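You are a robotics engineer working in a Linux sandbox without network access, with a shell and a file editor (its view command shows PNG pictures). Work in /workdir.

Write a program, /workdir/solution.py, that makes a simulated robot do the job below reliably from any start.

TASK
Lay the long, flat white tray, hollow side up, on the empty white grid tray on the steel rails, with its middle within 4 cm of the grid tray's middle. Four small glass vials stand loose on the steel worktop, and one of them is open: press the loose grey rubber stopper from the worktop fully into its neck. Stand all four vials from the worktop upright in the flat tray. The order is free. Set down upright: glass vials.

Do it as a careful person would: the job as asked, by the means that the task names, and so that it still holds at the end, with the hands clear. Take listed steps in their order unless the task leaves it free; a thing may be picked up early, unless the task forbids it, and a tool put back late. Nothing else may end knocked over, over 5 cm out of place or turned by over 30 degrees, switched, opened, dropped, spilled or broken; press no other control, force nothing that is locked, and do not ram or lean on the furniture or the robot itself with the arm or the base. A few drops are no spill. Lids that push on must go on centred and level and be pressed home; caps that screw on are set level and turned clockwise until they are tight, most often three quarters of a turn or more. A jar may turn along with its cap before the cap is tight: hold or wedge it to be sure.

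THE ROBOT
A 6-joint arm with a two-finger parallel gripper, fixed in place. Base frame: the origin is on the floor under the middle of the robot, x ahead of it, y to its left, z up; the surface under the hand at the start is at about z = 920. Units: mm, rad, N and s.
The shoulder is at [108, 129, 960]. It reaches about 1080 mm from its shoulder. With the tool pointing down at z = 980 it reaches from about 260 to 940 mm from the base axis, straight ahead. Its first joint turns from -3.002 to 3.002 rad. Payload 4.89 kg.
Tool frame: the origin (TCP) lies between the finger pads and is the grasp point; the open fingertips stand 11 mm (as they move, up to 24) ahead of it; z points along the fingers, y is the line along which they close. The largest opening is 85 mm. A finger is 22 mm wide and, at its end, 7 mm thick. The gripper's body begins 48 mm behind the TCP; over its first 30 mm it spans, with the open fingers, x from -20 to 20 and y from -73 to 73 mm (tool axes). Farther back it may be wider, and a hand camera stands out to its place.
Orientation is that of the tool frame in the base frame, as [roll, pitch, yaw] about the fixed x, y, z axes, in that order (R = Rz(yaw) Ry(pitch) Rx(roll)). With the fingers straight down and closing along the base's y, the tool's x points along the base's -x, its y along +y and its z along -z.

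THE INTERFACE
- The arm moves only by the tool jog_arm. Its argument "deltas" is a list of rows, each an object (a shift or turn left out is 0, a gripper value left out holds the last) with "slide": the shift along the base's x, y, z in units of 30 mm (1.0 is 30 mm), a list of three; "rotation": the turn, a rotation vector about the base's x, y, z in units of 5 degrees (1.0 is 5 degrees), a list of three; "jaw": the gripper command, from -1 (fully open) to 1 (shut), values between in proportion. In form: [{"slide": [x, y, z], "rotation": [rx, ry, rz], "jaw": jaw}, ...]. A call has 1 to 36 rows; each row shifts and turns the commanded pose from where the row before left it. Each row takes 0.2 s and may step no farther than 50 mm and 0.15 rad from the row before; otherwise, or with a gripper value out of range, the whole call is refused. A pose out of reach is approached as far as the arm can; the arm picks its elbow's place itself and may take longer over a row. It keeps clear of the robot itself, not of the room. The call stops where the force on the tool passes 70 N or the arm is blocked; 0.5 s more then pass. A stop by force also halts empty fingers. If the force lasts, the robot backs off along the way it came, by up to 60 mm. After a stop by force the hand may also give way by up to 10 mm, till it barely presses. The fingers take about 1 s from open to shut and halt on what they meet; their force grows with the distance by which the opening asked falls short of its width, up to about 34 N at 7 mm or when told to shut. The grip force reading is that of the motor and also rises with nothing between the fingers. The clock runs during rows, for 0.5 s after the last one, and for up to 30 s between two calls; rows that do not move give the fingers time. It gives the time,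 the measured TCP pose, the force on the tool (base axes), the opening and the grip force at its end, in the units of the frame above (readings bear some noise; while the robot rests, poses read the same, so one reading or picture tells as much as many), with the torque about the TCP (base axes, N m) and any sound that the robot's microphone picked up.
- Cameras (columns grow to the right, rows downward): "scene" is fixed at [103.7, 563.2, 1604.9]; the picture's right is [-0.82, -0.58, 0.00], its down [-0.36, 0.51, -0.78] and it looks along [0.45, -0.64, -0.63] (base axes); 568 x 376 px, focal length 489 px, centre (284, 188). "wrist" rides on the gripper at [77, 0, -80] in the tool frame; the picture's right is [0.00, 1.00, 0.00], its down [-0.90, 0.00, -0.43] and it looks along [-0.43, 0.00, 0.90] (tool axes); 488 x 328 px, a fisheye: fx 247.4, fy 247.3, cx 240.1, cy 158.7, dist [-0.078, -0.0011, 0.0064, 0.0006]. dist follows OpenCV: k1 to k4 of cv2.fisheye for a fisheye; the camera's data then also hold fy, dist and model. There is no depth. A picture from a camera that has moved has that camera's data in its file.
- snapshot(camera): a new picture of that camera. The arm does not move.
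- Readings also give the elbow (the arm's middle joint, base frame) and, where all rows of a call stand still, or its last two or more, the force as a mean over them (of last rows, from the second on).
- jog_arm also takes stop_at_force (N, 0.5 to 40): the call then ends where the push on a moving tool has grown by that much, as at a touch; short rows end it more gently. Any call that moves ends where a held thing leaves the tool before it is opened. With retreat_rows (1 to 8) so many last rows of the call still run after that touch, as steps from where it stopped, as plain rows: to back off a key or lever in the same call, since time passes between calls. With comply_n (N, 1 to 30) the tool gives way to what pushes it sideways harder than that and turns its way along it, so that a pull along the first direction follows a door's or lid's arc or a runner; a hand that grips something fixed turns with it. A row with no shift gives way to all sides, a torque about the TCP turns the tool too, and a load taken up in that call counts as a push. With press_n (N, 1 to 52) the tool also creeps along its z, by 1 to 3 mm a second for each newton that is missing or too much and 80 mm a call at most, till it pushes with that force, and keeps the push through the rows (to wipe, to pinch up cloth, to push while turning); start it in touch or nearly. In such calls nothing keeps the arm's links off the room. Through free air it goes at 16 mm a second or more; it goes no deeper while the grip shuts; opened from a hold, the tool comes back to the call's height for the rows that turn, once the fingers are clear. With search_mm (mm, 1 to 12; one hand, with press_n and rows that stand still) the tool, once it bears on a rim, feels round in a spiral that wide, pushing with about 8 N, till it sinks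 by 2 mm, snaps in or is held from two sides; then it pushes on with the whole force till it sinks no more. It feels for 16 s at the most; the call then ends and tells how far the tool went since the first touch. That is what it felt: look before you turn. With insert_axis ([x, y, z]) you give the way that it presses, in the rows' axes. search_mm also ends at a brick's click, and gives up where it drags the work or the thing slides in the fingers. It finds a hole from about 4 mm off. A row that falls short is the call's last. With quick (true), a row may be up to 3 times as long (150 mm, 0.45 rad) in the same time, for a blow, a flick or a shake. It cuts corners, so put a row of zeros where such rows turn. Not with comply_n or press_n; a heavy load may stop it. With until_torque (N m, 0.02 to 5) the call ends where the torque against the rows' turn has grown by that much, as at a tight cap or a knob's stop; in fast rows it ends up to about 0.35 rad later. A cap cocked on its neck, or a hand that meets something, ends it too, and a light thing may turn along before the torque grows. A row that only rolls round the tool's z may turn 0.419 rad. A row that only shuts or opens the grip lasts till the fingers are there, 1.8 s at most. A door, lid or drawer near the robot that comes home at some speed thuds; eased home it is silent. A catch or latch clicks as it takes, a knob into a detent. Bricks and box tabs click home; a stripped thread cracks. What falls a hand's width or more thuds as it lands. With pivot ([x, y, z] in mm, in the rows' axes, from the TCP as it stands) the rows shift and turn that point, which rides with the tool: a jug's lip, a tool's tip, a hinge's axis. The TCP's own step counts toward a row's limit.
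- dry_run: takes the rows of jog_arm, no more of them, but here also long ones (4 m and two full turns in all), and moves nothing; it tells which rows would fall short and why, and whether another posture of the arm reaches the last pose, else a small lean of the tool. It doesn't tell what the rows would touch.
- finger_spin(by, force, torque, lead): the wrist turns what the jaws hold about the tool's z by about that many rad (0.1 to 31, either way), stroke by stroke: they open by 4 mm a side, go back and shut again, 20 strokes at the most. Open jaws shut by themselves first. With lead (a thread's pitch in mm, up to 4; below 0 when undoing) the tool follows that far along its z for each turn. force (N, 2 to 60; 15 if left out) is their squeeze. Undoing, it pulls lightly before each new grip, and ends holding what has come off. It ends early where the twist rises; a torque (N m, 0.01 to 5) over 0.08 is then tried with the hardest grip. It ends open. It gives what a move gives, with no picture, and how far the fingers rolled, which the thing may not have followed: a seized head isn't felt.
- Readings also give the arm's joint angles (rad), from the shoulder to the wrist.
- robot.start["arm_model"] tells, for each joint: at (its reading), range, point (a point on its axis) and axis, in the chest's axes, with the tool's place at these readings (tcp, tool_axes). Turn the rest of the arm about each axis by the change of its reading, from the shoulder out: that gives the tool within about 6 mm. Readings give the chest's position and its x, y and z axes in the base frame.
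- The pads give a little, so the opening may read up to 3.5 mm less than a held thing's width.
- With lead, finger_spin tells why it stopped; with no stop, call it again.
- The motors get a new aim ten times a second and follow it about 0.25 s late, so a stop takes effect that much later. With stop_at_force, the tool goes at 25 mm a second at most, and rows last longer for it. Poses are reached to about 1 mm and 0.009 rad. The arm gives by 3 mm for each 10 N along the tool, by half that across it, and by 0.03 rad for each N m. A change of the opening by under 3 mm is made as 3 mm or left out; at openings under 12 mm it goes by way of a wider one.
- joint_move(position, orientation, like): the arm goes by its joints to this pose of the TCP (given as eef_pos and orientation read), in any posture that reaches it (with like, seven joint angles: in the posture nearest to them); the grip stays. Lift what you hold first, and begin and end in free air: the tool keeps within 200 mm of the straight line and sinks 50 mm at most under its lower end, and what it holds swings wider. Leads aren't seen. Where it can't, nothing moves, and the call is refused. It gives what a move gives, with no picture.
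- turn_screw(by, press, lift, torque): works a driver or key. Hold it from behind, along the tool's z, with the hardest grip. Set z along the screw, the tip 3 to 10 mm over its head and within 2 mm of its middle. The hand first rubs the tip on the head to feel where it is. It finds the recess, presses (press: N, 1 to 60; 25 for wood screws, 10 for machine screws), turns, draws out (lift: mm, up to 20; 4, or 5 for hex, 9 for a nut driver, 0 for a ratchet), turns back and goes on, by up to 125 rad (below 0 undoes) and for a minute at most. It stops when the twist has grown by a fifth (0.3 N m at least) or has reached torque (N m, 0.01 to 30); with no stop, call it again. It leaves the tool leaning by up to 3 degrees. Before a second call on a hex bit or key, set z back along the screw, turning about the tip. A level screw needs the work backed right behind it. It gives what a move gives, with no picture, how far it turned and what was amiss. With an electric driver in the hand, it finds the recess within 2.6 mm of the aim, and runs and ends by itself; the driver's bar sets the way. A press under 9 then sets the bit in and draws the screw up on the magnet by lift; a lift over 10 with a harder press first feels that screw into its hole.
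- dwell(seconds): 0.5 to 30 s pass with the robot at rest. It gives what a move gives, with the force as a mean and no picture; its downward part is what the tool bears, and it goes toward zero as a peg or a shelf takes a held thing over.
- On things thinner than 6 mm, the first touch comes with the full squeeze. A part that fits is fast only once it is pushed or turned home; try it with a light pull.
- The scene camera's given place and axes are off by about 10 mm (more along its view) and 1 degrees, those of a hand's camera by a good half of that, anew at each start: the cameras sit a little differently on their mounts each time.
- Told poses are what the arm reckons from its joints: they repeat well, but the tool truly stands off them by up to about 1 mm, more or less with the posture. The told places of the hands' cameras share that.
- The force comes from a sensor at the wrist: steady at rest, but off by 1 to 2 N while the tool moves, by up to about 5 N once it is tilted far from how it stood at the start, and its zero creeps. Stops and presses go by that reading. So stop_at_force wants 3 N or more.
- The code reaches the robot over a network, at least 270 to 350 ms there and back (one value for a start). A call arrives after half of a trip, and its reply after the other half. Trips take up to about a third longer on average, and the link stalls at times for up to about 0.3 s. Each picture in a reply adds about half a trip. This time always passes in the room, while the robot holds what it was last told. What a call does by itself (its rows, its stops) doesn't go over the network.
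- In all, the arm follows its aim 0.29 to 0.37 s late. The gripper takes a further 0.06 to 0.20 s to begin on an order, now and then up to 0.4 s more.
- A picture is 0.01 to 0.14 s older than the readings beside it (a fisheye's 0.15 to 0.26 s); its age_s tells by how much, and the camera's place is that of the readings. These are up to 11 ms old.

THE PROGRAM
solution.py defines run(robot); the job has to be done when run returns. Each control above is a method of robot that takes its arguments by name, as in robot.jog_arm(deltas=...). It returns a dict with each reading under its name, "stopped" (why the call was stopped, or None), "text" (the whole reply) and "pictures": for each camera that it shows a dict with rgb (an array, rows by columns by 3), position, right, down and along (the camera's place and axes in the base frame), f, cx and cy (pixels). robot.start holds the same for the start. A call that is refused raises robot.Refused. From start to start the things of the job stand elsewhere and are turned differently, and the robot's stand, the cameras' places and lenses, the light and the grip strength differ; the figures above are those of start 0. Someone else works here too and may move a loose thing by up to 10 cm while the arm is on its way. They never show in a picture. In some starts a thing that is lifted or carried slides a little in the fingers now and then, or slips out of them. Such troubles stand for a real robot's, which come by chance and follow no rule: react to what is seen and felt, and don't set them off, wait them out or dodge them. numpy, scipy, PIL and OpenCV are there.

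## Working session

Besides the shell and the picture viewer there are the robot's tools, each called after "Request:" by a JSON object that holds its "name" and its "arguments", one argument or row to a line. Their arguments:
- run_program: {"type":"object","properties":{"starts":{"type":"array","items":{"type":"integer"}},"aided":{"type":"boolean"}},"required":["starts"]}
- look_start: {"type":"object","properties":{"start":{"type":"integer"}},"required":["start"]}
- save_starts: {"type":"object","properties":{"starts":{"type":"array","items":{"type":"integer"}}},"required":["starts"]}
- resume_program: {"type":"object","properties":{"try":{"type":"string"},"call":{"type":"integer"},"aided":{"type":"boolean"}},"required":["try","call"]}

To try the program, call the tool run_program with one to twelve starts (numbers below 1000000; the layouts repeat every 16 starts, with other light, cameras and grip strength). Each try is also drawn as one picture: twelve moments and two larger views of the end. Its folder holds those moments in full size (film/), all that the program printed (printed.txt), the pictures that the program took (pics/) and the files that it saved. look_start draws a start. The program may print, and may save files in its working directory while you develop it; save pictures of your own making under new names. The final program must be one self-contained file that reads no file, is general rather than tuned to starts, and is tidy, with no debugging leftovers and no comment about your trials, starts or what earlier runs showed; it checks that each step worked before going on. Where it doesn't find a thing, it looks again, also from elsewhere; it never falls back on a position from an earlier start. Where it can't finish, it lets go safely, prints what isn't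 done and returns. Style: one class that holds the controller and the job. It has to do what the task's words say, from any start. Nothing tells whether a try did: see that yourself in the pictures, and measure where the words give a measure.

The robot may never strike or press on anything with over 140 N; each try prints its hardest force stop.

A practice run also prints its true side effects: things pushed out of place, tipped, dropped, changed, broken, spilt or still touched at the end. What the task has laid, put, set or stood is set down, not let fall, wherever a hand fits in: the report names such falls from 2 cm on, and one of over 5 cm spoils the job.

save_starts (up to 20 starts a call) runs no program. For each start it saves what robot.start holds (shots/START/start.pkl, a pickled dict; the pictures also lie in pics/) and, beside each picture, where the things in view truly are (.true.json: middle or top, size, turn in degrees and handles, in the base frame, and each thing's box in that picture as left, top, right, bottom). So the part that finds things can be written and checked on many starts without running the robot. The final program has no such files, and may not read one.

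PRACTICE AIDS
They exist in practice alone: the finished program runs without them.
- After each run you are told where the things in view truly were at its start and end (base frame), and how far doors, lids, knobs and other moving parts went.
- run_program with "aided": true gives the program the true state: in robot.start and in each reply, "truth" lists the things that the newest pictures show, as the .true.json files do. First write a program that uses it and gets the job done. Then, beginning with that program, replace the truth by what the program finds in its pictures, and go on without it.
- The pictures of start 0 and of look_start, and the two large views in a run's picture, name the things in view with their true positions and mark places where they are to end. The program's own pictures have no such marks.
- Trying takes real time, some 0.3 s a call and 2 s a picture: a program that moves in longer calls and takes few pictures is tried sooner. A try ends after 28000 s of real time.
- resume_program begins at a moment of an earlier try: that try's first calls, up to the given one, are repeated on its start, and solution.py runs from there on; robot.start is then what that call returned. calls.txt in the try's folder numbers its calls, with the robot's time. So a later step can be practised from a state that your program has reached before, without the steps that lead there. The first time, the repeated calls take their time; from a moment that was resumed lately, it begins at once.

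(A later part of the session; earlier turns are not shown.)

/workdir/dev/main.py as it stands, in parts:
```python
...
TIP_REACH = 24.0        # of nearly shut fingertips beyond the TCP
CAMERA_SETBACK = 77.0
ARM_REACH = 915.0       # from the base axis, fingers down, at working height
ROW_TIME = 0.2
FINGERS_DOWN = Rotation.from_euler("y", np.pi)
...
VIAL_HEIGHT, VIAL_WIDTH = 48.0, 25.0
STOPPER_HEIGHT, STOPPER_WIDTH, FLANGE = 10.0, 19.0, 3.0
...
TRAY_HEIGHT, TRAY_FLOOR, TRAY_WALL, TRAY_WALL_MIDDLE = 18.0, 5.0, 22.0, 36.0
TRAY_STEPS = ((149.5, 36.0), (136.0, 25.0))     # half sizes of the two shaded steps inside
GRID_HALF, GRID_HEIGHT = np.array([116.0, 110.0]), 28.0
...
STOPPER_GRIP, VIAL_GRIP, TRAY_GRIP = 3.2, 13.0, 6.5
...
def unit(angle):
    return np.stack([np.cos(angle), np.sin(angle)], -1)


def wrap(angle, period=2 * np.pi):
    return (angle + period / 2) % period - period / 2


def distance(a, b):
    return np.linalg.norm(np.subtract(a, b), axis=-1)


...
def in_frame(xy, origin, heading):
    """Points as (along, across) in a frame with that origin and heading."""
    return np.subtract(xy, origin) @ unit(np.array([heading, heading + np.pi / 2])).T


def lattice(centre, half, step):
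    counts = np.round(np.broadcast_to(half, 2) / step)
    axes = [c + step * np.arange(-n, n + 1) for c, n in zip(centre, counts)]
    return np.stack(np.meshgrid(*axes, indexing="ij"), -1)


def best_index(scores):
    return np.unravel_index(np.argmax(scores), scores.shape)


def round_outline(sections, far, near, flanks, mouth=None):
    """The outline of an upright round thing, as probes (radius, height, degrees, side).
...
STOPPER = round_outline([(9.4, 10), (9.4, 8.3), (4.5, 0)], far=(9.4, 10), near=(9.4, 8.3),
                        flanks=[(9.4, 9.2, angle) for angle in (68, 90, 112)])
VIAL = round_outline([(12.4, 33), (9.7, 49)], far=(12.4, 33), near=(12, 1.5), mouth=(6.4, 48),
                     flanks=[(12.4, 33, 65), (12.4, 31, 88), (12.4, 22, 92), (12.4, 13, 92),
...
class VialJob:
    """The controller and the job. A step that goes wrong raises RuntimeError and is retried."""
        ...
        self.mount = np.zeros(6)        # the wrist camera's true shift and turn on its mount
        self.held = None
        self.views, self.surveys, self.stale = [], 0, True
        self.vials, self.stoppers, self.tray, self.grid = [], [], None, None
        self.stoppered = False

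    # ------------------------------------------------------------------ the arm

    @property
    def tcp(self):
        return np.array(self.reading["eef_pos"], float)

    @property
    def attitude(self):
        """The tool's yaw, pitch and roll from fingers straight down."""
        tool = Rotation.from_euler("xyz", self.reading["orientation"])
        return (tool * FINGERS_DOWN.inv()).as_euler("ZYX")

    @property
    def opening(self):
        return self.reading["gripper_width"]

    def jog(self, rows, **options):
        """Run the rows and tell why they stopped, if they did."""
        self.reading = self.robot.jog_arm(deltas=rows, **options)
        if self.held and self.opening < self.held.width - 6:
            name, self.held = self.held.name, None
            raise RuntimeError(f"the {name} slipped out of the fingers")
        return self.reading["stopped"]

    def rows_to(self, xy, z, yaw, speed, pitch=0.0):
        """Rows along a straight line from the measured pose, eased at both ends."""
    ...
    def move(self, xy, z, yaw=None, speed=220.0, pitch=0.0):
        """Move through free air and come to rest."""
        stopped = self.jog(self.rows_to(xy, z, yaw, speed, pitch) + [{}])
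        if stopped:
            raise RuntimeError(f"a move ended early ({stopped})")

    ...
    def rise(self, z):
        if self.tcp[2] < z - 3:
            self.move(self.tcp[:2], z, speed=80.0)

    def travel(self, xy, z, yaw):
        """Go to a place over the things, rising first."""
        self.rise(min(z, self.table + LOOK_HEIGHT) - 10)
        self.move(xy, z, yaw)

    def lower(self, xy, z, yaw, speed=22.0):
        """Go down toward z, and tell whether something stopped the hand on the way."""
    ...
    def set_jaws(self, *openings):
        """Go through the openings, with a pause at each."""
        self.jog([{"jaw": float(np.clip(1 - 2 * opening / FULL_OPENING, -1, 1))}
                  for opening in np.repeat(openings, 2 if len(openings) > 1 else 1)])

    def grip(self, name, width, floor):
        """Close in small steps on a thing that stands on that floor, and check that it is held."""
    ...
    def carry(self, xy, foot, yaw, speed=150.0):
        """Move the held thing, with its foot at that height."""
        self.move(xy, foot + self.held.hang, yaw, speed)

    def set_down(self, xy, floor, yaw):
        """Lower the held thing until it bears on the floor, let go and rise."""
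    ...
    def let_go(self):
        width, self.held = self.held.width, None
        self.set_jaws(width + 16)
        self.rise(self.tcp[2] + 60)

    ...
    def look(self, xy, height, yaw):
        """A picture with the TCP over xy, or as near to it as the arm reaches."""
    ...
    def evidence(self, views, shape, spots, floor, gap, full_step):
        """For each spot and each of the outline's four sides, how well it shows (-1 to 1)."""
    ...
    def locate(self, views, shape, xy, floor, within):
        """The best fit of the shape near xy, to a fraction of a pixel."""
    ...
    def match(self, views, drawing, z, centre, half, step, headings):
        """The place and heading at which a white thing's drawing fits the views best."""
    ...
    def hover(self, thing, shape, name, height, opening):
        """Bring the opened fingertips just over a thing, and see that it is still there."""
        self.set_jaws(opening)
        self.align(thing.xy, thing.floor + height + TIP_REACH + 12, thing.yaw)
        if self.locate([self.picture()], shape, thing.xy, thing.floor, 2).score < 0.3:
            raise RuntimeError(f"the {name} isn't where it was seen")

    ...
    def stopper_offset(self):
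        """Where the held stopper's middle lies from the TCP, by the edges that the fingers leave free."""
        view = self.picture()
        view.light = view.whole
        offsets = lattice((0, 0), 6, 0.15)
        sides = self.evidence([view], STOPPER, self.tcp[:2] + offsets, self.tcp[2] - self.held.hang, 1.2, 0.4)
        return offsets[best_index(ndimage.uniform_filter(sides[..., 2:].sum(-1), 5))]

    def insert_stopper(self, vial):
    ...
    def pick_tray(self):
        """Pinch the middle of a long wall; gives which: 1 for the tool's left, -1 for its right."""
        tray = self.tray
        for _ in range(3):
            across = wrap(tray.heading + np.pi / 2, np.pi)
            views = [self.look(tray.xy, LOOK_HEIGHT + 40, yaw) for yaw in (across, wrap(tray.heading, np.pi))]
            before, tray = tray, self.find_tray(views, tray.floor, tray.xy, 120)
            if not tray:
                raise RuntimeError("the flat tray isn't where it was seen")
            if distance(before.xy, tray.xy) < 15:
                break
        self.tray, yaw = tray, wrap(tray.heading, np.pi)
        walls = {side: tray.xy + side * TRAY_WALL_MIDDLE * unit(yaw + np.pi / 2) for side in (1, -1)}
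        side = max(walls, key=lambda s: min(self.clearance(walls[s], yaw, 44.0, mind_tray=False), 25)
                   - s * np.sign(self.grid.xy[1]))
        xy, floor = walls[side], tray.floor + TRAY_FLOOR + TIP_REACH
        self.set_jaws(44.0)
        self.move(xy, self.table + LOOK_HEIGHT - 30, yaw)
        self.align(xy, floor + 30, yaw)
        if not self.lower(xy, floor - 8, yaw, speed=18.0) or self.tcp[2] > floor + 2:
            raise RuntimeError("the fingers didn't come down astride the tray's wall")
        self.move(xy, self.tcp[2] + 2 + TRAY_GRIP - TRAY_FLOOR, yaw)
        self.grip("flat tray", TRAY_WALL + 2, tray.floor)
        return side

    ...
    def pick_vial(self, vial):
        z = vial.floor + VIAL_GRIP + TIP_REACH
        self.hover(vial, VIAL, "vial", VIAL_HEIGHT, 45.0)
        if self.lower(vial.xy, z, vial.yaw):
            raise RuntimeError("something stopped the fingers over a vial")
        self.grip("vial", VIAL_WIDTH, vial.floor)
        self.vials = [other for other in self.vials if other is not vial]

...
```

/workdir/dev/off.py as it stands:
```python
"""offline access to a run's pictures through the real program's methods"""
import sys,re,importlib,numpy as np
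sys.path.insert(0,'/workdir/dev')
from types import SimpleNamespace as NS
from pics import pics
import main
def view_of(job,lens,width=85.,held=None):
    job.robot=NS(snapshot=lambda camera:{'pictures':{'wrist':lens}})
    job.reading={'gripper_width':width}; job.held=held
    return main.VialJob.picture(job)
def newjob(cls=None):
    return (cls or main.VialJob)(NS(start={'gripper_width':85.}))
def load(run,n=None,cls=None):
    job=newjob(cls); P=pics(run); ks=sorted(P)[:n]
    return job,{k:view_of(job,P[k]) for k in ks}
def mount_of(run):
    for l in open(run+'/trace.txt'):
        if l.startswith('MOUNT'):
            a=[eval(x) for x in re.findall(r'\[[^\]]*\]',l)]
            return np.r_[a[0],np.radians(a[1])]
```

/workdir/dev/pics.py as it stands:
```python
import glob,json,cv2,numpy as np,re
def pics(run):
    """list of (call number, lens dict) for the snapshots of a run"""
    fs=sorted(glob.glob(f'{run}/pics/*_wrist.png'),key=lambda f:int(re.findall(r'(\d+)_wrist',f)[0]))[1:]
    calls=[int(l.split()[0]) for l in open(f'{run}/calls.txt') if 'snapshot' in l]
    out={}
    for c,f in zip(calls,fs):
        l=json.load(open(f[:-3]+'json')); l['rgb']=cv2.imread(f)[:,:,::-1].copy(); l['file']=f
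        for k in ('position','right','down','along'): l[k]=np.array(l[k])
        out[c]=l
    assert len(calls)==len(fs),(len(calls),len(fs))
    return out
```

View /tmp/m.png

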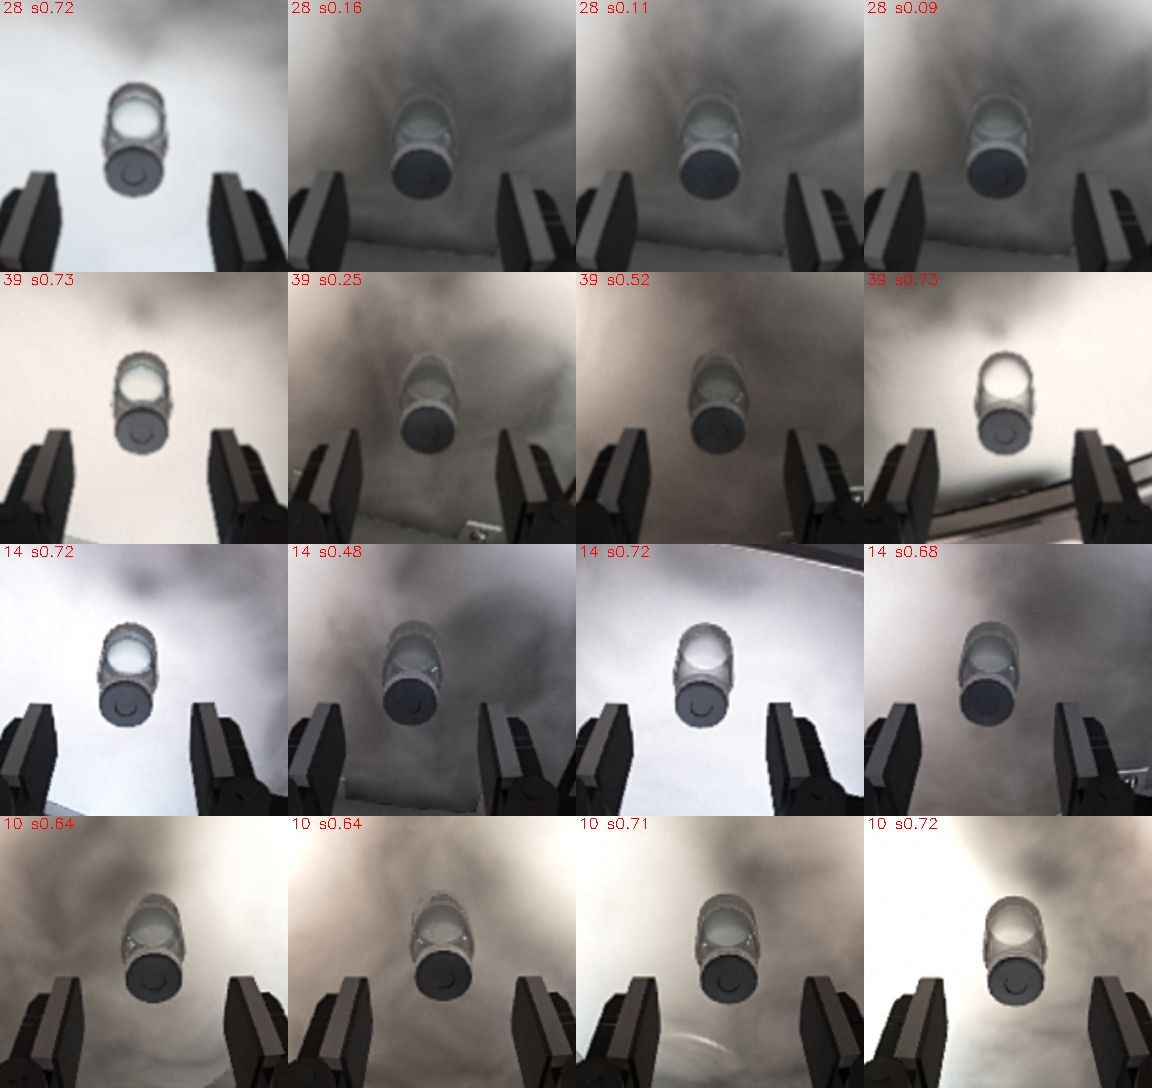

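```bash
cd /workdir && cp dev/main.py dev/main_v2.py && python - <<'E'
p='dev/main.py'; s=open(p).read()
def rep(a,b):
    global s
    assert s.count(a)==1,(a,s.count(a)); s=s.replace(a,b)
rep('''CAMERA_SETBACK = 77.0
''','''CAMERA_SETBACK = 77.0
SENSOR_SETBACK = 0.13   # metres from the TCP back to the force sensor
''')
rep('''TRAY_STEPS =''','''TRAY_WEIGHT = 3.0
TRAY_STEPS =''')
rep('''VIAL = round_outline(''','''LID = round_outline([(9.4, 51), (9.4, 49)], far=(9.4, 51), near=(9.4, 49),
                    flanks=[(9.4, 50, angle) for angle in (68, 90, 112)])
VIAL = round_outline(''')
rep('''    def jog(self, rows, **options):''','''    @property
    def leverage(self):
        """The load's weight times its level offset from the tool's axis, in N mm."""
        moment = self.reading["moment"] + np.cross((0, 0, -SENSOR_SETBACK), self.reading["wrist_force"])
        return 1000 * np.array([moment[1], -moment[0]])

    def jog(self, rows, **options):''')
rep('''        self.grip("flat tray", TRAY_WALL + 2, tray.floor)
''','''        unloaded = self.leverage
        self.grip("flat tray", TRAY_WALL + 2, tray.floor)
        self.carry(xy, tray.floor + 10, yaw, speed=25.0)
        if distance(xy + (self.leverage - unloaded) / TRAY_WEIGHT, tray.xy) > 20:
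            self.set_down(xy, tray.floor, yaw)
            raise RuntimeError("the flat tray's weight isn't where its middle was seen")
''')
rep('''        self.hover(vial, VIAL, "vial", VIAL_HEIGHT, 45.0)''','''        self.hover(vial, LID if vial.stoppered else VIAL, "vial", VIAL_HEIGHT, 45.0)''')
open(p,'w').write(s)
E
cat > /tmp/a.py <<'E'
import sys; sys.path.insert(0,'/workdir/dev')
from off import *
from main import *
np.set_printoptions(suppress=True,precision=2,linewidth=200)
for s in (28,39,14,10,13,37):
    run=f'runs/013_start{s}'; P=pics(run); L=open(run+'/trace.txt').read().split('\n')
    job=newjob(); job.mount=mount_of(run); out=[]
    for i in [n for n,l in enumerate(L) if ' w2 ' in l]:
        j=max(n for n in range(i) if L[n].startswith('inspect ->'))
        if 'stoppered=True' not in L[j]: continue
        xy=np.array(eval(re.search(r'xy=(\[.*?\])',L[j])[1])); fl=float(re.search(r'floor=([\d.]+)',L[j])[1])
        k=int(re.match(r'  #(\d+)',L[i-1])[1]); v=view_of(job,P[k],45.)
        r=job.locate([v],LID,xy,fl,2); r2=max(job.locate([v],LID,xy+d,fl,2).score for d in ((8,0),(-8,0),(0,8),(0,-8),(30,0),(0,30),(-30,0),(0,-30)))
        out.append(f"{r.score:.2f}{r.xy-xy}/{r2:.2f}")
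    print(s,*out)
# balance
for run in sorted(glob.glob('runs/013_*') if (glob:=__import__('glob')) else 0):
    L=open(run+'/trace.txt').read().split('\n')
    for i,l in enumerate(L):
        if l.startswith('pick_tray ->'):
            def lev(l):
                F=np.array(eval(re.search(r'F(\[.*?\])',l)[1])); M=np.array(eval(re.search(r'M(\[.*?\])',l)[1]))
                m=M+np.cross((0,0,-.13),F); return 1000*np.array([m[1],-m[0]])
            yaw=np.radians(eval(re.search(r'att(\[.*?\])',L[i+1])[1])[0])
            print(run,l,in_frame((lev(L[i+1])-lev(L[i-3]))/3,0,yaw))
E
python /tmp/a.py
```

```text
28 0.72[-0.25  0.3 ]/0.29 0.72[-0.15 -0.15]/0.23 0.72[ 0.45 -0.15]/0.22 0.72[0.15 0.  ]/0.22 0.72[0.3 0. ]/0.21 0.72[ 0.  -0.3]/0.22 0.72[-0.15  0.15]/0.22
39 0.73[-0.55 -0.15]/0.37 0.73[ 0.  -0.3]/0.28 0.73[0.45 0.3 ]/0.24 0.73[-0.25  0.55]/0.33 0.73[ 0.15 -0.3 ]/0.27 0.73[-0.3   1.15]/0.25
14 0.72[ 0.   -0.15]/0.21 0.72[0.4  0.15]/0.19 0.72[-0.25  0.4 ]/0.20 0.73[ 0.7 -0.3]/0.22
10 0.73[ 0.45 -0.3 ]/0.18 0.73[0.  0.4]/0.22 0.73[-0.1  0. ]/0.22
13 0.73[0.3 0.1]/0.25 0.73[-0.15  0.1 ]/0.29 0.73[-0.25 -0.15]/0.27
37 0.72[0.15 0.  ]/0.23 0.72[-0.15 -0.45]/0.24 0.72[0.   0.15]/0.22
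runs/013_start10 pick_tray -> 1 [ 14.64 -39.19]
runs/013_start13 pick_tray -> 1 [  5.4  -26.24]
runs/013_start14 pick_tray -> 1 [ 5.51 -1.43]
runs/013_start14 pick_tray -> 1 [  1.61 -37.81]
runs/013_start27 pick_tray -> 1 [-28.15  34.76]
runs/013_start28 pick_tray -> 1 [  4.17 -40.9 ]
runs/013_start31 pick_tray -> 1 [19.29 40.18]
runs/013_start37 pick_tray -> 1 [ -6.96 -42.22]
runs/013_start39 pick_tray -> 1 [  0.03 -37.76]
```

```bash
cd /workdir && cat > /tmp/a.py <<'E'
import sys; sys.path.insert(0,'/workdir/dev')
from off import *
from main import *
np.set_printoptions(suppress=True,precision=2,linewidth=200)
for s in (10,13,14,27,28,31,37,39):
    run=f'runs/013_start{s}'; P=pics(run); L=open(run+'/trace.txt').read().split('\n')
    job=newjob(); job.mount=mount_of(run)
    g=[n for n,l in enumerate(L) if l.startswith('grip ->')][0]; zg=eval(re.search(r'(\[.*?\])',L[g-1])[1])[2]
    for i in [n for n,l in enumerate(L) if l.startswith('stopper_offset')][:4]:
        k=int(re.match(r'  #(\d+)',L[i-1])[1]); tcp=np.array(eval(re.search(r'(\[.*?\])',L[i-2])[1])); yaw=np.radians(eval(re.search(r'att(\[.*?\])',L[i-2])[1])[0])
        v=view_of(job,P[k],18.); v.light=v.whole
        loc=lattice((0,0),(6,1.5),0.15); off=in_frame(loc,0,-yaw)
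        sides=job.evidence([v],STOPPER,tcp[:2]+off,tcp[2]-27.2,1.2,0.4)[...,2:]
        f=ndimage.uniform_filter(sides.mean(-1),5,mode='nearest'); b=best_index(f)
        print(s,loc[b],sides[b])
E
python /tmp/a.py
```

```text
10 [0.6  0.45] [0.63 0.62]
13 [-0.6  0. ] [0.66 0.66]
14 [ 0.6  -0.45] [0.63 0.62]
27 [0.15 0.9 ] [0.64 0.55]
28 [0.75 1.05] [0.6  0.44]
31 [1.5  0.15] [0.59 0.58]
37 [3. 0.] [0.46 0.24]
37 [3.75 1.05] [0.43 0.23]
37 [ 0.45 -1.5 ] [0.39 0.29]
37 [ 0.15 -1.5 ] [0.42 0.25]
39 [1.2  0.45] [0.62 0.32]
```

```bash
cd /workdir && python - <<'E'
p='dev/main.py'; s=open(p).read()
def rep(a,b):
    global s
    assert s.count(a)==1,(a,s.count(a)); s=s.replace(a,b)
rep('''        """Where the held stopper's middle lies from the TCP, by the edges that the fingers leave free."""''',
'''        """Where the held stopper's middle lies from the TCP, if its free edges show clearly."""''')
rep('''        offsets = lattice((0, 0), 6, 0.15)
''','''        offsets = in_frame(lattice((0, 0), (6, 1.5), 0.15), 0, -self.attitude[0])
''')
rep('''        return offsets[best_index(ndimage.uniform_filter(sides[..., 2:].sum(-1), 5))]
''','''        fits = ndimage.uniform_filter(sides[..., 2:].mean(-1), 5, mode="nearest")
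        return offsets[best_index(fits)] if fits.max() > 0.42 else np.zeros(2)
''')
rep("/ TRAY_WEIGHT, tray.xy) > 20:","/ TRAY_WEIGHT, tray.xy) > 30:")
rep("thing.floor, 2).score < 0.3:","thing.floor, 2).score < 0.42:")
open(p,'w').write(s)
E
cat > dev/exp_slip.py <<'E'


def run(robot):
    job = VialJob(robot)
    def truth():
        r = robot.snapshot(camera="wrist")
        return [t for t in r["truth"]]
    job.look((520, 90), 235, 0.0)
    T = truth()
    _OUT.write(f"{T[:2]}\n")
    vials = [np.array(t["middle"][:2], float) for t in T if "vial" in t["name"] and t["middle"][0] < 750 and t["middle"][2] < 950]
    _OUT.write(f"{vials}\n")
    for xy in vials[:2]:
        for n in range(12):
            try:
                job.set_jaws(45.0)
                job.travel(xy, 920 + 84, 0.0)
                job.move(xy, 957, 0.0, speed=60)
                job.grip("vial", VIAL_WIDTH, 920.0)
                job.carry(xy, 980, 0.0, speed=60)
                job.carry(xy + (0, 130), 980, 0.0)
                job.carry(xy, 980, 0.0)
                job.carry(xy, 935, 0.0, speed=80)
                job.lower(xy, 950, 0.0, speed=15)
                _OUT.write(f"TOUCH {n} {job.tcp}\n")
                job.let_go()
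            except RuntimeError as e:
                print(n, e, job.tcp)
                job.held = None
                job.look(job.tcp[:2], 200, 0.0)
                print([(t["name"], t["middle"]) for t in truth() if "vial" in t["name"] and t["middle"][0] < 750])
                break
E
cat dev/main.py dev/trace.py dev/exp_slip.py > solution.py; python - <<'E'
import json,glob
print(open(sorted(glob.glob('/workdir/shots/*/pics/*wrist*.true.json'))[0]).read()[:600])
E
```

```text
{"time_s": 0.0, "things": [{"name": "flat white tray", "centre": [516.0, -172.0, 929.0], "size": [322.0, 94.0, 18.0], "yaw": 141.0, "tilt": 0, "foot_top_z": [920.0, 938.0], "box": [78, -32, 244, 192]}, {"name": "central grid tray top", "top": [866.0, -126.0, 948.0], "size": [220.0, 232.0], "yaw": -90.0}, {"name": "glass vial", "centre": [528.0, 304.0, 944.0], "size": [25.0, 25.0, 48.0], "yaw": -124.0, "tilt": 0, "foot_top_z": [920.0, 968.0], "box": [434, 101, 459, 124]}, {"name": "flat tray well", "top": [516.0, -172.0, 925.0], "size": [274.0, 48.0], "yaw": 141.0}, {"name": "stoppered vial", "
```

```bash
cd /workdir && sed -i 's/t\["middle"\]/t["centre"]/g; s/if "vial" in t\["name"\] and/if "vial" in t["name"] and "centre" in t and/g; s/(t\["name"\], t\["centre"\])/(t["name"], t["centre"], t["tilt"], t["yaw"])/' dev/exp_slip.py && cat dev/main.py dev/trace.py dev/exp_slip.py > solution.py
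```

```text
(no output)
```

Request:
{"name": "run_program", "arguments": {
  "starts": [14],
  "aided": true
}}

```text
start 14: the program ran to its end; ended at 686 s after 291 calls; force stops 0; side effects: none; picture: runs/014_start14/film.png
truly, at the start (base frame, mm): flat white tray middle [490.0, -117.0, 929.0], turned 174.0 degrees; central grid tray top top [866.0, -126.0, 948.0], turned -90.0 degrees; glass vial middle [400.0, 28.0, 944.0], turned -112.0 degrees; flat tray well top [490.0, -117.0, 925.0], turned 174.0 degrees; stoppered vial middle [600.0, -471.0, 944.0], turned -90.0 degrees; stoppered vial middle [480.0, -481.0, 944.0], turned -90.0 degrees; stoppered vial middle [580.0, 139.0, 944.0], turned -90.0 degrees; rubber stopper middle [580.0, 139.0, 966.0], turned -90.0 degrees; rubber stopper middle [470.0, 200.0, 925.0], turned -90.0 degrees
truly, at the end (base frame, mm): flat white tray middle [490.0, -117.0, 929.0], turned 174.0 degrees; central grid tray top top [866.0, -126.0, 948.0], turned -90.0 degrees; glass vial middle [400.0, 28.0, 944.0], turned -112.0 degrees; flat tray well top [490.0, -117.0, 925.0], turned 174.0 degrees; stoppered vial middle [601.0, -471.0, 944.0], turned -112.0 degrees; stoppered vial middle [480.0, -481.0, 944.0], turned -90.0 degrees; stoppered vial middle [580.0, 139.0, 944.0], turned -90.0 degrees; rubber stopper middle [601.0, -471.0, 966.0], turned -112.0 degrees; rubber stopper middle [480.0, -481.0, 966.0], turned -90.0 degrees; infeed switch middle [578.0, -625.0, 991.0], turned to 0.0 degrees (shut 0.0, open 60.0); main switch middle [652.0, -625.0, 991.0], turned to 60.0 degrees (shut 0.0, open 60.0); outfeed switch middle [578.0, -710.0, 991.0], turned to 0.0 degrees (shut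 0.0, open 60.0); fill button middle [652.0, -710.0, 988.0], slid to -0.0 (shut 0.0, open 4.0); turntable switch middle [578.0, -794.0, 991.0], turned to 0.0 degrees (shut 0.0, open 60.0); reset button middle [652.0, -794.0, 988.0], slid to -0.0 (shut 0.0, open 4.0); steel dish middle [430.0, -781.0, 929.0], turned -90.0 degrees
truly, parts that move: lane stop peg slides from 0 (shut) to 25 (open) mm: 0 at the start, 0 to 0 on the way, 0 at the end; infeed switch turns from 0 (shut) to 60 (open) degrees: 0 at the start, 0 to 0 on the way, 0 at the end; main switch turns from 0 (shut) to 60 (open) degrees: 60 at the start, 60 to 60 on the way, 60 at the end; outfeed switch turns from 0 (shut) to 60 (open) degrees: 0 at the start, 0 to 0 on the way, 0 at the end; fill button slides from 0 (shut) to 4 (open) mm: -0 at the start, -0 to -0 on the way, -0 at the end; turntable switch turns from 0 (shut) to 60 (open) degrees: 0 at the start, 0 to 0 on the way, 0 at the end; reset button slides from 0 (shut) to 4 (open) mm: -0 at the start, -0 to -0 on the way, -0 at the end
```

```bash
cd /workdir; grep TOUCH runs/014_start14/trace.txt | tr '\n' ' '; sed -n 4p runs/014_start14/trace.txt | cut -c1-200; grep -c . runs/014_start14/trace.txt; sed -n 5,30p runs/014_start14/trace.txt | cut -c1-140
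```

```text
TOUCH 0 [400.9  27.7 957.2] TOUCH 1 [400.3  28.1 957.1] TOUCH 2 [399.7  27.9 960. ] TOUCH 3 [399.7  28.1 958.2] TOUCH 4 [400.2  28.1 957.2] TOUCH 5 [400.2  28.1 957.4] TOUCH 6 [400.6  28.2 957. ] TOUCH 7 [400.2  28.  957.3] TOUCH 8 [400.1  28.1 957.3] TOUCH 9 [400.3  28.  957.6] TOUCH 10 [400.4  27.7 956.7] TOUCH 11 [400.2  27.8 957.7] TOUCH 0 [ 599.8 -471.2  959.1] TOUCH 1 [ 600.2 -471.1  959.1] TOUCH 2 [ 599.9 -471.1  957.1] TOUCH 3 [ 600.  -470.8  957.2] TOUCH 4 [ 599.7 -471.   956.7] TOUCH 5 [ 600.4 -471.1  957. ] TOUCH 6 [ 599.9 -470.8  957.4] TOUCH 7 [ 599.6 -471.1  957.2] TOUCH 8 [ 600.  -471.1  956.6] TOUCH 9 [ 599.7 -470.5  957.1] TOUCH 10 [ 600.  -470.8  957.8] TOUCH 11 [ 600.2 -471.2  956.6] [array([400.,  28.]), array([ 600., -471.]), array([ 480., -481.]), array([580., 139.])]
340
  #3 t5 [519.9, 89.9, 1155.1] att[0.0, 0.0, 0.0] F[0.5, -0.6, 0.4] M[0.08, 0.05, 0.01] w45.2 g0.1   
  #4 t8 [400.0, 27.9, 1004.1] att[0.0, 0.0, 0.0] F[0.3, 0.0, 0.4] M[0.01, 0.05, 0.02] w45.2 g0.0   
  #5 t10 [400.6, 27.8, 956.9] att[0.0, 0.0, 0.0] F[-0.1, -0.1, 0.2] M[0.02, -0.04, 0.02] w45.2 g0.0   
  #6 t14 [400.6, 27.8, 957.0] att[0.0, 0.0, 0.0] F[-0.2, -0.1, 0.7] M[0.02, -0.04, 0.02] w21.6 g29.6   
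grip -> None
  #7 t17 [399.5, 28.0, 1016.8] att[0.0, 0.0, 0.0] F[0.3, -0.2, -0.1] M[0.04, 0.04, -0.01] w21.6 g30.2   
  #8 t20 [399.9, 158.2, 1016.6] att[0.0, 0.0, 0.0] F[0.4, -0.5, 0.3] M[0.08, 0.05, 0.01] w21.6 g29.3   
  #9 t22 [399.6, 28.1, 1016.9] att[0.0, 0.0, 0.0] F[0.0, 0.3, 0.4] M[-0.04, 0.01, 0.0] w21.6 g29.4   
  #10 t25 [400.1, 27.8, 972.0] att[-0.0, -0.0, -0.0] F[0.3, 0.1, 0.4] M[-0.01, 0.05, 0.02] w21.6 g29.2   
  #11 t27 [400.9, 27.6, 957.2] att[-0.0, -0.0, -0.0] F[0.3, -0.2, 1.7] M[0.04, 0.01, 0.01] w21.6 g29.4 {'stop_at_force': 4.0} stopped in row
  #12 t29 [400.9, 27.7, 957.2] att[0.0, 0.0, 0.0] F[0.5, 0.0, 1.6] M[0.03, 0.05, 0.02] w21.6 g30.0 {'stop_at_force': 4.0} stopped in row 3: 
TOUCH 0 [400.9  27.7 957.2]
  #13 t30 [400.9, 27.6, 957.2] att[0.0, 0.0, 0.0] F[0.3, 0.0, 0.7] M[0.02, 0.05, 0.02] w40.8 g0.0   
  #14 t33 [400.5, 27.7, 1017.2] att[0.0, -0.0, 0.0] F[0.3, -0.3, -0.5] M[0.04, 0.03, 0.0] w40.8 g0.1   
  #15 t34 [400.5, 27.7, 1017.1] att[0.0, -0.0, 0.0] F[0.6, -0.3, -0.4] M[0.03, 0.07, 0.0] w44.8 g0.1   
  #16 t36 [400.0, 28.2, 1004.0] att[0.0, -0.0, 0.0] F[0.1, -0.2, 0.7] M[0.03, 0.01, 0.03] w44.8 g0.1   
  #17 t38 [400.1, 28.0, 957.3] att[0.0, 0.0, -0.0] F[0.1, 0.2, 0.7] M[-0.01, 0.01, 0.03] w44.8 g0.0   
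  #18 t42 [400.1, 28.0, 957.3] att[0.0, 0.0, -0.0] F[0.3, 0.2, 0.7] M[-0.02, 0.02, 0.03] w21.6 g29.3   
grip -> None
  #19 t45 [399.6, 28.3, 1017.3] att[0.0, -0.0, 0.0] F[0.2, -0.2, -0.6] M[0.03, 0.02, 0.01] w21.6 g30.1   
  #20 t48 [400.7, 157.5, 1017.1] att[0.0, -0.0, 0.0] F[0.2, -0.3, 0.4] M[0.05, 0.02, 0.0] w21.6 g30.3   
  #21 t51 [399.3, 27.5, 1016.7] att[0.0, -0.0, 0.0] F[-0.1, 0.2, 0.1] M[-0.02, -0.01, 0.0] w21.6 g30.5   
  #22 t53 [400.6, 28.9, 972.4] att[0.0, -0.0, 0.0] F[0.2, 0.1, 0.9] M[-0.03, 0.0, 0.02] w21.6 g30.1   
  #23 t56 [400.4, 28.1, 957.1] att[0.0, -0.0, 0.0] F[0.0, 0.0, 1.9] M[0.01, -0.03, 0.01] w21.6 g30.0 {'stop_at_force': 4.0} stopped in row 9
  #24 t57 [400.3, 28.1, 957.1] att[0.0, -0.0, 0.0] F[-0.1, 0.0, 1.8] M[0.0, -0.04, 0.01] w21.6 g29.3 {'stop_at_force': 4.0} stopped in row 4
TOUCH 1 [400.3  28.1 957.1]
```

```bash
cd /workdir && cat > dev/slides.py <<'E'
import glob,re,sys,numpy as np
for run in sorted(sum((glob.glob(f'runs/{p}_*') for p in sys.argv[1:]),[])):
    try: L=open(run+'/trace.txt').read().split('\n')
    except: continue
    out=[];zg=None
    def z(l): return eval(re.search(r'(\[.*?\])',l)[1])[2]
    for i,l in enumerate(L):
        if l.startswith('grip ->'): zg=z(L[i-1]); w=re.search(r' w([\d.]+)',L[i-1])[1]
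        if l.startswith('set_down') and zg:
            j=max(n for n in range(i) if 'stop_at_force' in L[n]); out.append(f"{z(L[j])-zg:.1f}")
        if 'slipped' in l: out.append('SLIP')
    print(run,*out)
E
python dev/slides.py 007 008 013
```

```text
runs/007_start0 27.8 33.1 33.2 33.0 32.9
runs/007_start3 28.2 33.6 33.1 32.8 33.6
runs/008_start17 28.5 33.0 35.8 32.9 32.7
runs/008_start18 27.9 32.7 32.9 32.8 32.9
runs/008_start20 28.2 32.9 33.3 33.1 33.0
runs/008_start21 28.4 33.0 32.9 32.8
runs/008_start22 28.0 39.8 32.8 33.1 35.6
runs/008_start23
runs/008_start24 28.6 33.3 33.0 33.1 33.0
runs/008_start25 28.0 33.0 33.1 32.8 32.9
runs/013_start10 27.9 32.9 32.6 33.1 32.9
runs/013_start13 28.4 33.0 33.1 32.7 33.1
runs/013_start14 SLIP 28.2 33.1 33.0 33.3 38.2
runs/013_start27 29.7
runs/013_start28 28.1 33.0
runs/013_start31 28.5
runs/013_start37 28.8 33.0 32.8 33.8
runs/013_start39 28.4 34.7 36.6 33.1 32.9
```

```bash
cd /workdir && cat > dev/exp_slip.py <<'E'


def run(robot):
    job = VialJob(robot)
    def truth(name, low=950):
        r = robot.snapshot(camera="scene")["truth"] + robot.snapshot(camera="wrist")["truth"]
        return [t for t in r if t["name"] == name and "centre" in t and t["centre"][0] < 750 and t["centre"][2] < low]
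    job.look((520, 90), 235, 0.0)
    for name in ("rubber stopper", "flat white tray"):
        t = None
        for n in range(12):
            if t is None:
                t = truth(name)[0]
                _OUT.write(f"TRUTH {t}\n")
                if t["tilt"] > 10:
                    break
            xy = np.array(t["centre"][:2], float)
            try:
                if name == "rubber stopper":
                    yaw, width, z = 0.0, STOPPER_WIDTH, 920 + TIP_REACH + STOPPER_GRIP
                    job.set_jaws(34.0)
                else:
                    yaw, width, z = wrap(np.radians(t["yaw"]), np.pi), 24.0, 920 + TIP_REACH + TRAY_GRIP
                    xy = xy + 36 * unit(yaw + np.pi / 2)
                    job.set_jaws(44.0)
                if distance(job.tcp[:2], xy) > 20:
                    job.travel(xy, 920 + 104, yaw)
                    job.move(xy, 975, yaw, speed=60)
                    t2 = truth(name)[0]
                    if distance(t2["centre"], t["centre"]) > 5:
                        t = t2
                        continue
                job.move(xy, z, yaw, speed=60)
                job.grip(name, width, 920.0)
                z0 = job.tcp[2]
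                job.carry(xy, 980, yaw, speed=60)
                job.carry(xy + (0, 130), 980, yaw)
                job.carry(xy, 980, yaw)
                job.carry(xy, 932, yaw, speed=80)
                job.jog(job.rows_to(xy, z - 6, yaw, 15), stop_at_force=4.0)
                dz = job.tcp[2] - z0
                _OUT.write(f"TOUCH {name} {n} {dz:.1f}\n")
                job.held = None
                job.set_jaws(width + 16)
                if dz > 1.2 or n % 4 == 3:
                    t = None
            except RuntimeError as e:
                _OUT.write(f"TOUCH {name} {n} {e} {job.tcp}\n")
                job.held = None
                job.look(job.tcp[:2], 200, 0.0)
                t = None
        job.rise(1100)
E
cat dev/main.py dev/trace.py dev/exp_slip.py > solution.py
```

```text
(no output)
```

Request:
{"name": "run_program", "arguments": {
  "starts": [14,22],
  "aided": true
}}

```text
start 14: the program ran to its end; ended at 556 s after 243 calls; force stops 0; side effects: none; picture: runs/015_start14/film.png
truly, at the start (base frame, mm): flat white tray middle [490.0, -117.0, 929.0], turned 174.0 degrees; central grid tray top top [866.0, -126.0, 948.0], turned -90.0 degrees; glass vial middle [400.0, 28.0, 944.0], turned -112.0 degrees; flat tray well top [490.0, -117.0, 925.0], turned 174.0 degrees; stoppered vial middle [600.0, -471.0, 944.0], turned -90.0 degrees; stoppered vial middle [480.0, -481.0, 944.0], turned -90.0 degrees; stoppered vial middle [580.0, 139.0, 944.0], turned -90.0 degrees; rubber stopper middle [580.0, 139.0, 966.0], turned -90.0 degrees; rubber stopper middle [470.0, 200.0, 925.0], turned -90.0 degrees
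truly, at the end (base frame, mm): flat white tray middle [491.0, -3.0, 929.0], turned 175.0 degrees; central grid tray top top [866.0, -126.0, 948.0], turned -90.0 degrees; flat tray well top [491.0, -3.0, 925.0], turned 175.0 degrees; stoppered vial middle [600.0, -471.0, 944.0], turned -90.0 degrees; stoppered vial middle [480.0, -481.0, 944.0], turned -90.0 degrees; stoppered vial middle [580.0, 139.0, 944.0], turned -90.0 degrees; rubber stopper middle [580.0, 139.0, 966.0], turned -90.0 degrees; rubber stopper middle [473.0, 199.0, 925.0], turned -75.0 degrees; central grid tray middle [866.0, -126.0, 934.0], turned -90.0 degrees
truly, parts that move: lane stop peg slides from 0 (shut) to 25 (open) mm: 0 at the start, 0 to 0 on the way, 0 at the end

start 22: the program ran to its end; ended at 526 s after 244 calls; force stops 0; side effects: none; picture: runs/015_start22/film.png
truly, at the start (base frame, mm): flat white tray middle [521.0, 78.0, 929.0], turned 175.0 degrees; central grid tray top top [916.0, -126.0, 948.0], turned -90.0 degrees; glass vial middle [591.0, 605.0, 944.0], turned 48.0 degrees; flat tray well top [521.0, 78.0, 925.0], turned 175.0 degrees; stoppered vial middle [650.0, -125.0, 944.0], turned -90.0 degrees; stoppered vial middle [530.0, -135.0, 944.0], turned -90.0 degrees; stoppered vial middle [630.0, 485.0, 944.0], turned -90.0 degrees; rubber stopper middle [520.0, 200.0, 925.0], turned -90.0 degrees; rubber stopper middle [530.0, -135.0, 966.0], turned -90.0 degrees; rubber stopper middle [650.0, -125.0, 966.0], turned -90.0 degrees
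truly, at the end (base frame, mm): flat white tray middle [526.0, 77.0, 929.0], turned 175.0 degrees; central grid tray top top [916.0, -126.0, 948.0], turned -90.0 degrees; glass vial middle [591.0, 605.0, 944.0], turned 48.0 degrees; flat tray well top [526.0, 77.0, 925.0], turned 175.0 degrees; stoppered vial middle [650.0, -125.0, 944.0], turned -90.0 degrees; stoppered vial middle [530.0, -135.0, 944.0], turned -90.0 degrees; stoppered vial middle [630.0, 485.0, 944.0], turned -90.0 degrees; rubber stopper middle [527.0, 200.0, 925.0], turned -88.0 degrees; rubber stopper middle [530.0, -135.0, 966.0], turned -90.0 degrees; rubber stopper middle [650.0, -125.0, 966.0], turned -90.0 degrees; rubber stopper middle [630.0, 485.0, 966.0], turned -90.0 degrees
```

```bash
cd /workdir; for s in 14 22; do grep -E "TOUCH|TRUTH" runs/015_start$s/trace.txt | sed "s/'size.*'yaw/yaw/; s/, 'foot.*//; s/TRUTH {'name'//" | cut -c1-150; done
```

```text
: 'rubber stopper', 'centre': [470.0, 200.0, 925.0], yaw': -90.0, 'tilt': 0
TOUCH rubber stopper 0 0.2
TOUCH rubber stopper 1 0.1
TOUCH rubber stopper 2 -0.7
TOUCH rubber stopper 3 -0.3
: 'rubber stopper', 'centre': [473.0, 200.0, 925.0], yaw': -72.0, 'tilt': 0
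TOUCH rubber stopper 4 -0.1
TOUCH rubber stopper 5 0.0
TOUCH rubber stopper 6 -0.2
TOUCH rubber stopper 7 0.2
: 'rubber stopper', 'centre': [475.0, 199.0, 925.0], yaw': -72.0, 'tilt': 0
TOUCH rubber stopper 8 0.9
TOUCH rubber stopper 9 0.1
TOUCH rubber stopper 10 -0.1
TOUCH rubber stopper 11 0.0
: 'flat white tray', 'centre': [490.0, -117.0, 929.0], yaw': 174.0, 'tilt': 0
TOUCH flat white tray 0 0.2
TOUCH flat white tray 1 0.1
TOUCH flat white tray 2 0.3
TOUCH flat white tray 3 the flat white tray slipped out of the fingers [ 494.3   48.  1011.2]
: 'flat white tray', 'centre': [489.0, -1.0, 929.0], yaw': 175.0, 'tilt': 0
TOUCH flat white tray 4 0.2
TOUCH flat white tray 5 0.0
TOUCH flat white tray 6 0.1
TOUCH flat white tray 7 3.3
: 'flat white tray', 'centre': [489.0, -2.0, 929.0], yaw': 175.0, 'tilt': 0
TOUCH flat white tray 8 -0.1
TOUCH flat white tray 9 6.2
: 'flat white tray', 'centre': [490.0, -2.0, 929.0], yaw': 175.0, 'tilt': 0
TOUCH flat white tray 10 -0.3
TOUCH flat white tray 11 2.0
: 'rubber stopper', 'centre': [520.0, 200.0, 925.0], yaw': -90.0, 'tilt': 0
TOUCH rubber stopper 0 0.0
TOUCH rubber stopper 1 -0.1
TOUCH rubber stopper 2 -0.1
TOUCH rubber stopper 3 0.0
: 'rubber stopper', 'centre': [523.0, 200.0, 925.0], yaw': -89.0, 'tilt': 0
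TOUCH rubber stopper 4 0.1
TOUCH rubber stopper 5 -0.2
TOUCH rubber stopper 6 0.0
TOUCH rubber stopper 7 0.0
: 'rubber stopper', 'centre': [524.0, 200.0, 925.0], yaw': -89.0, 'tilt': 0
TOUCH rubber stopper 8 0.2
TOUCH rubber stopper 9 -0.1
TOUCH rubber stopper 10 -0.2
TOUCH rubber stopper 11 0.2
: 'flat white tray', 'centre': [521.0, 78.0, 929.0], yaw': 175.0, 'tilt': 0
TOUCH flat white tray 0 0.2
TOUCH flat white tray 1 0.0
TOUCH flat white tray 2 3.1
: 'flat white tray', 'centre': [521.0, 78.0, 929.0], yaw': 175.0, 'tilt': 0
TOUCH flat white tray 3 0.4
: 'flat white tray', 'centre': [522.0, 77.0, 929.0], yaw': 175.0, 'tilt': 0
TOUCH flat white tray 4 0.0
TOUCH flat white tray 5 0.2
TOUCH flat white tray 6 0.0
TOUCH flat white tray 7 0.0
: 'flat white tray', 'centre': [523.0, 77.0, 929.0], yaw': 175.0, 'tilt': 0
TOUCH flat white tray 8 -0.1
TOUCH flat white tray 9 0.5
TOUCH flat white tray 10 4.8
: 'flat white tray', 'centre': [526.0, 77.0, 929.0], yaw': 175.0, 'tilt': 0
TOUCH flat white tray 11 -0.1
```

View /workdir/runs/015_start14/film.png

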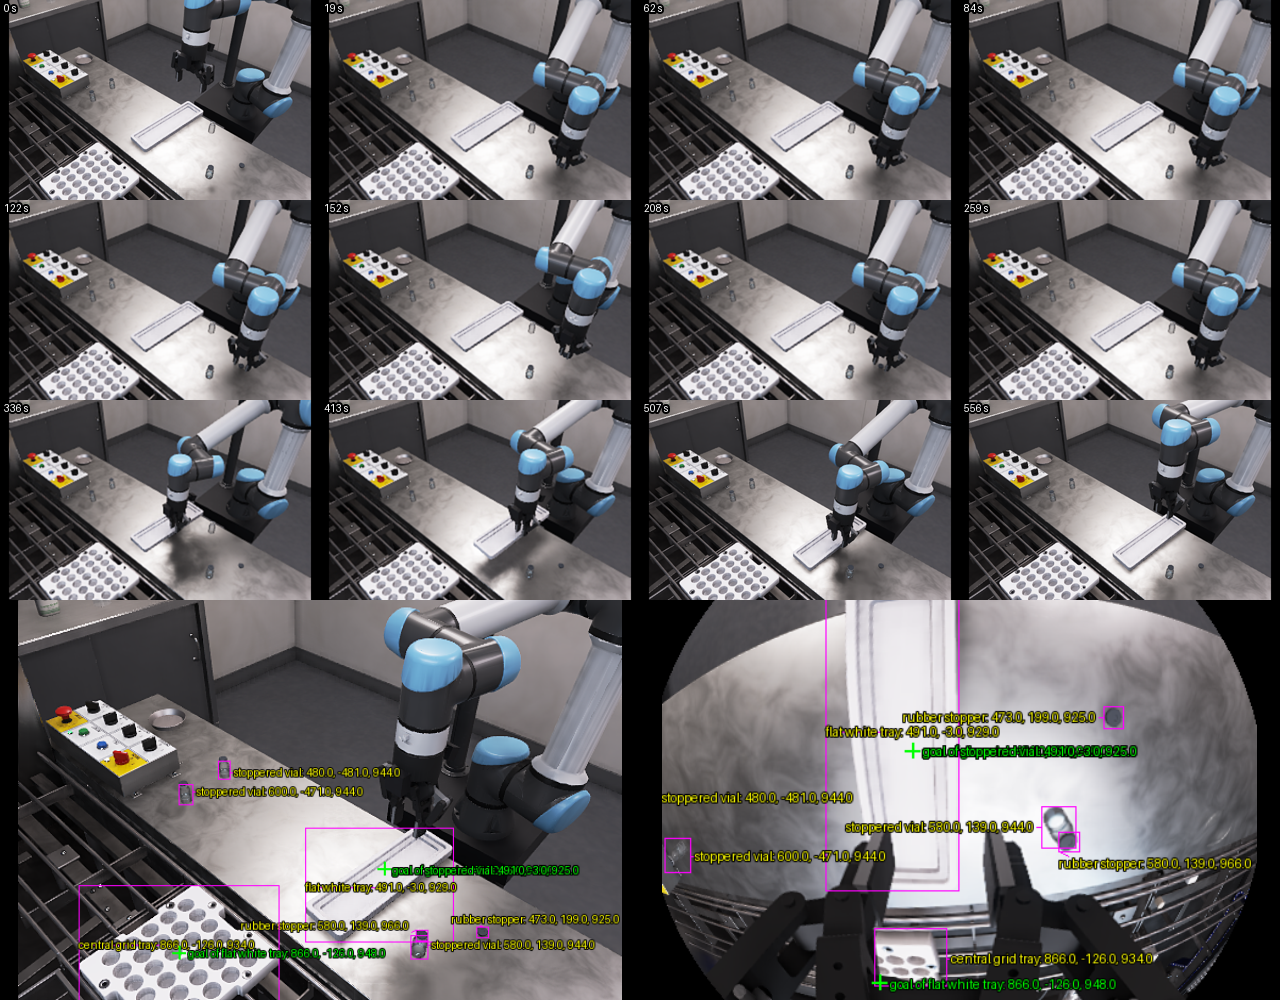

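```bash
cd /workdir && grep -B8 -A6 "slipped" runs/015_start14/trace.txt | cut -c1-210; cat runs/015_start14/printed.txt | tail
```

```text
TOUCH flat white tray 2 0.3
  #142 t351 [494.0, -80.8, 950.8] att[-6.0, -0.0, -0.0] F[0.5, -0.7, 0.9] M[0.11, 0.07, 0.0] w40.0 g0.0   
  #143 t352 [494.0, -80.8, 950.8] att[-6.0, -0.0, -0.0] F[0.2, -0.8, 0.9] M[0.13, 0.02, 0.0] w44.0 g0.1   
  #144 t354 [493.3, -81.5, 950.6] att[-6.0, -0.0, -0.0] F[0.8, -0.3, 0.9] M[0.06, 0.11, 0.01] w44.0 g0.0   
  #145 t358 [493.4, -81.5, 950.6] att[-6.0, 0.0, 0.0] F[0.2, -0.5, 1.0] M[-0.04, 0.23, 0.03] w21.6 g30.3   
grip -> None
  #146 t360 [493.3, -80.9, 1009.6] att[-6.0, 0.0, 0.0] F[0.9, -0.6, -3.0] M[0.2, 0.12, 0.01] w21.6 g30.5   
  #147 t363 [494.3, 48.0, 1011.2] att[-6.0, 0.0, -0.0] F[0.5, -0.8, 1.0] M[0.13, 0.04, 0.01] w14.8 g0.1  stopped in row 8: the held thing left the tool; the commanded pose is now the measured one 
TOUCH flat white tray 3 the flat white tray slipped out of the fingers [ 494.3   48.  1011.2]
  #148 t365 [494.1, 48.1, 1034.8] att[-6.0, 0.0, -0.0] F[0.7, -0.2, -0.1] M[0.03, 0.08, -0.01] w14.8 g0.1   
  #149 t367 [494.1, 48.1, 1034.7] att[-6.0, 0.0, -0.0] F[0.7, -0.5, 0.1] M[0.07, 0.1, -0.01] w85.2 g0.1   
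  #150 t369 [493.7, 48.0, 1050.1] att[-6.0, 0.0, -0.0] F[0.7, -0.8, -0.2] M[0.11, 0.1, -0.01] w85.2 g0.0   
  #151 t371 [494.7, 48.1, 1120.1] att[-0.0, 0.0, 0.0] F[0.4, -0.4, 0.5] M[0.05, 0.03, -0.01] w85.2 g0.0   
  #152 picture
TRUTH {'name': 'flat white tray', 'centre': [489.0, -1.0, 929.0], 'size': [322.0, 94.0, 18.0], 'yaw': 175.0, 'tilt': 0, 'foot_top_z': [920.0, 938.0]}
```

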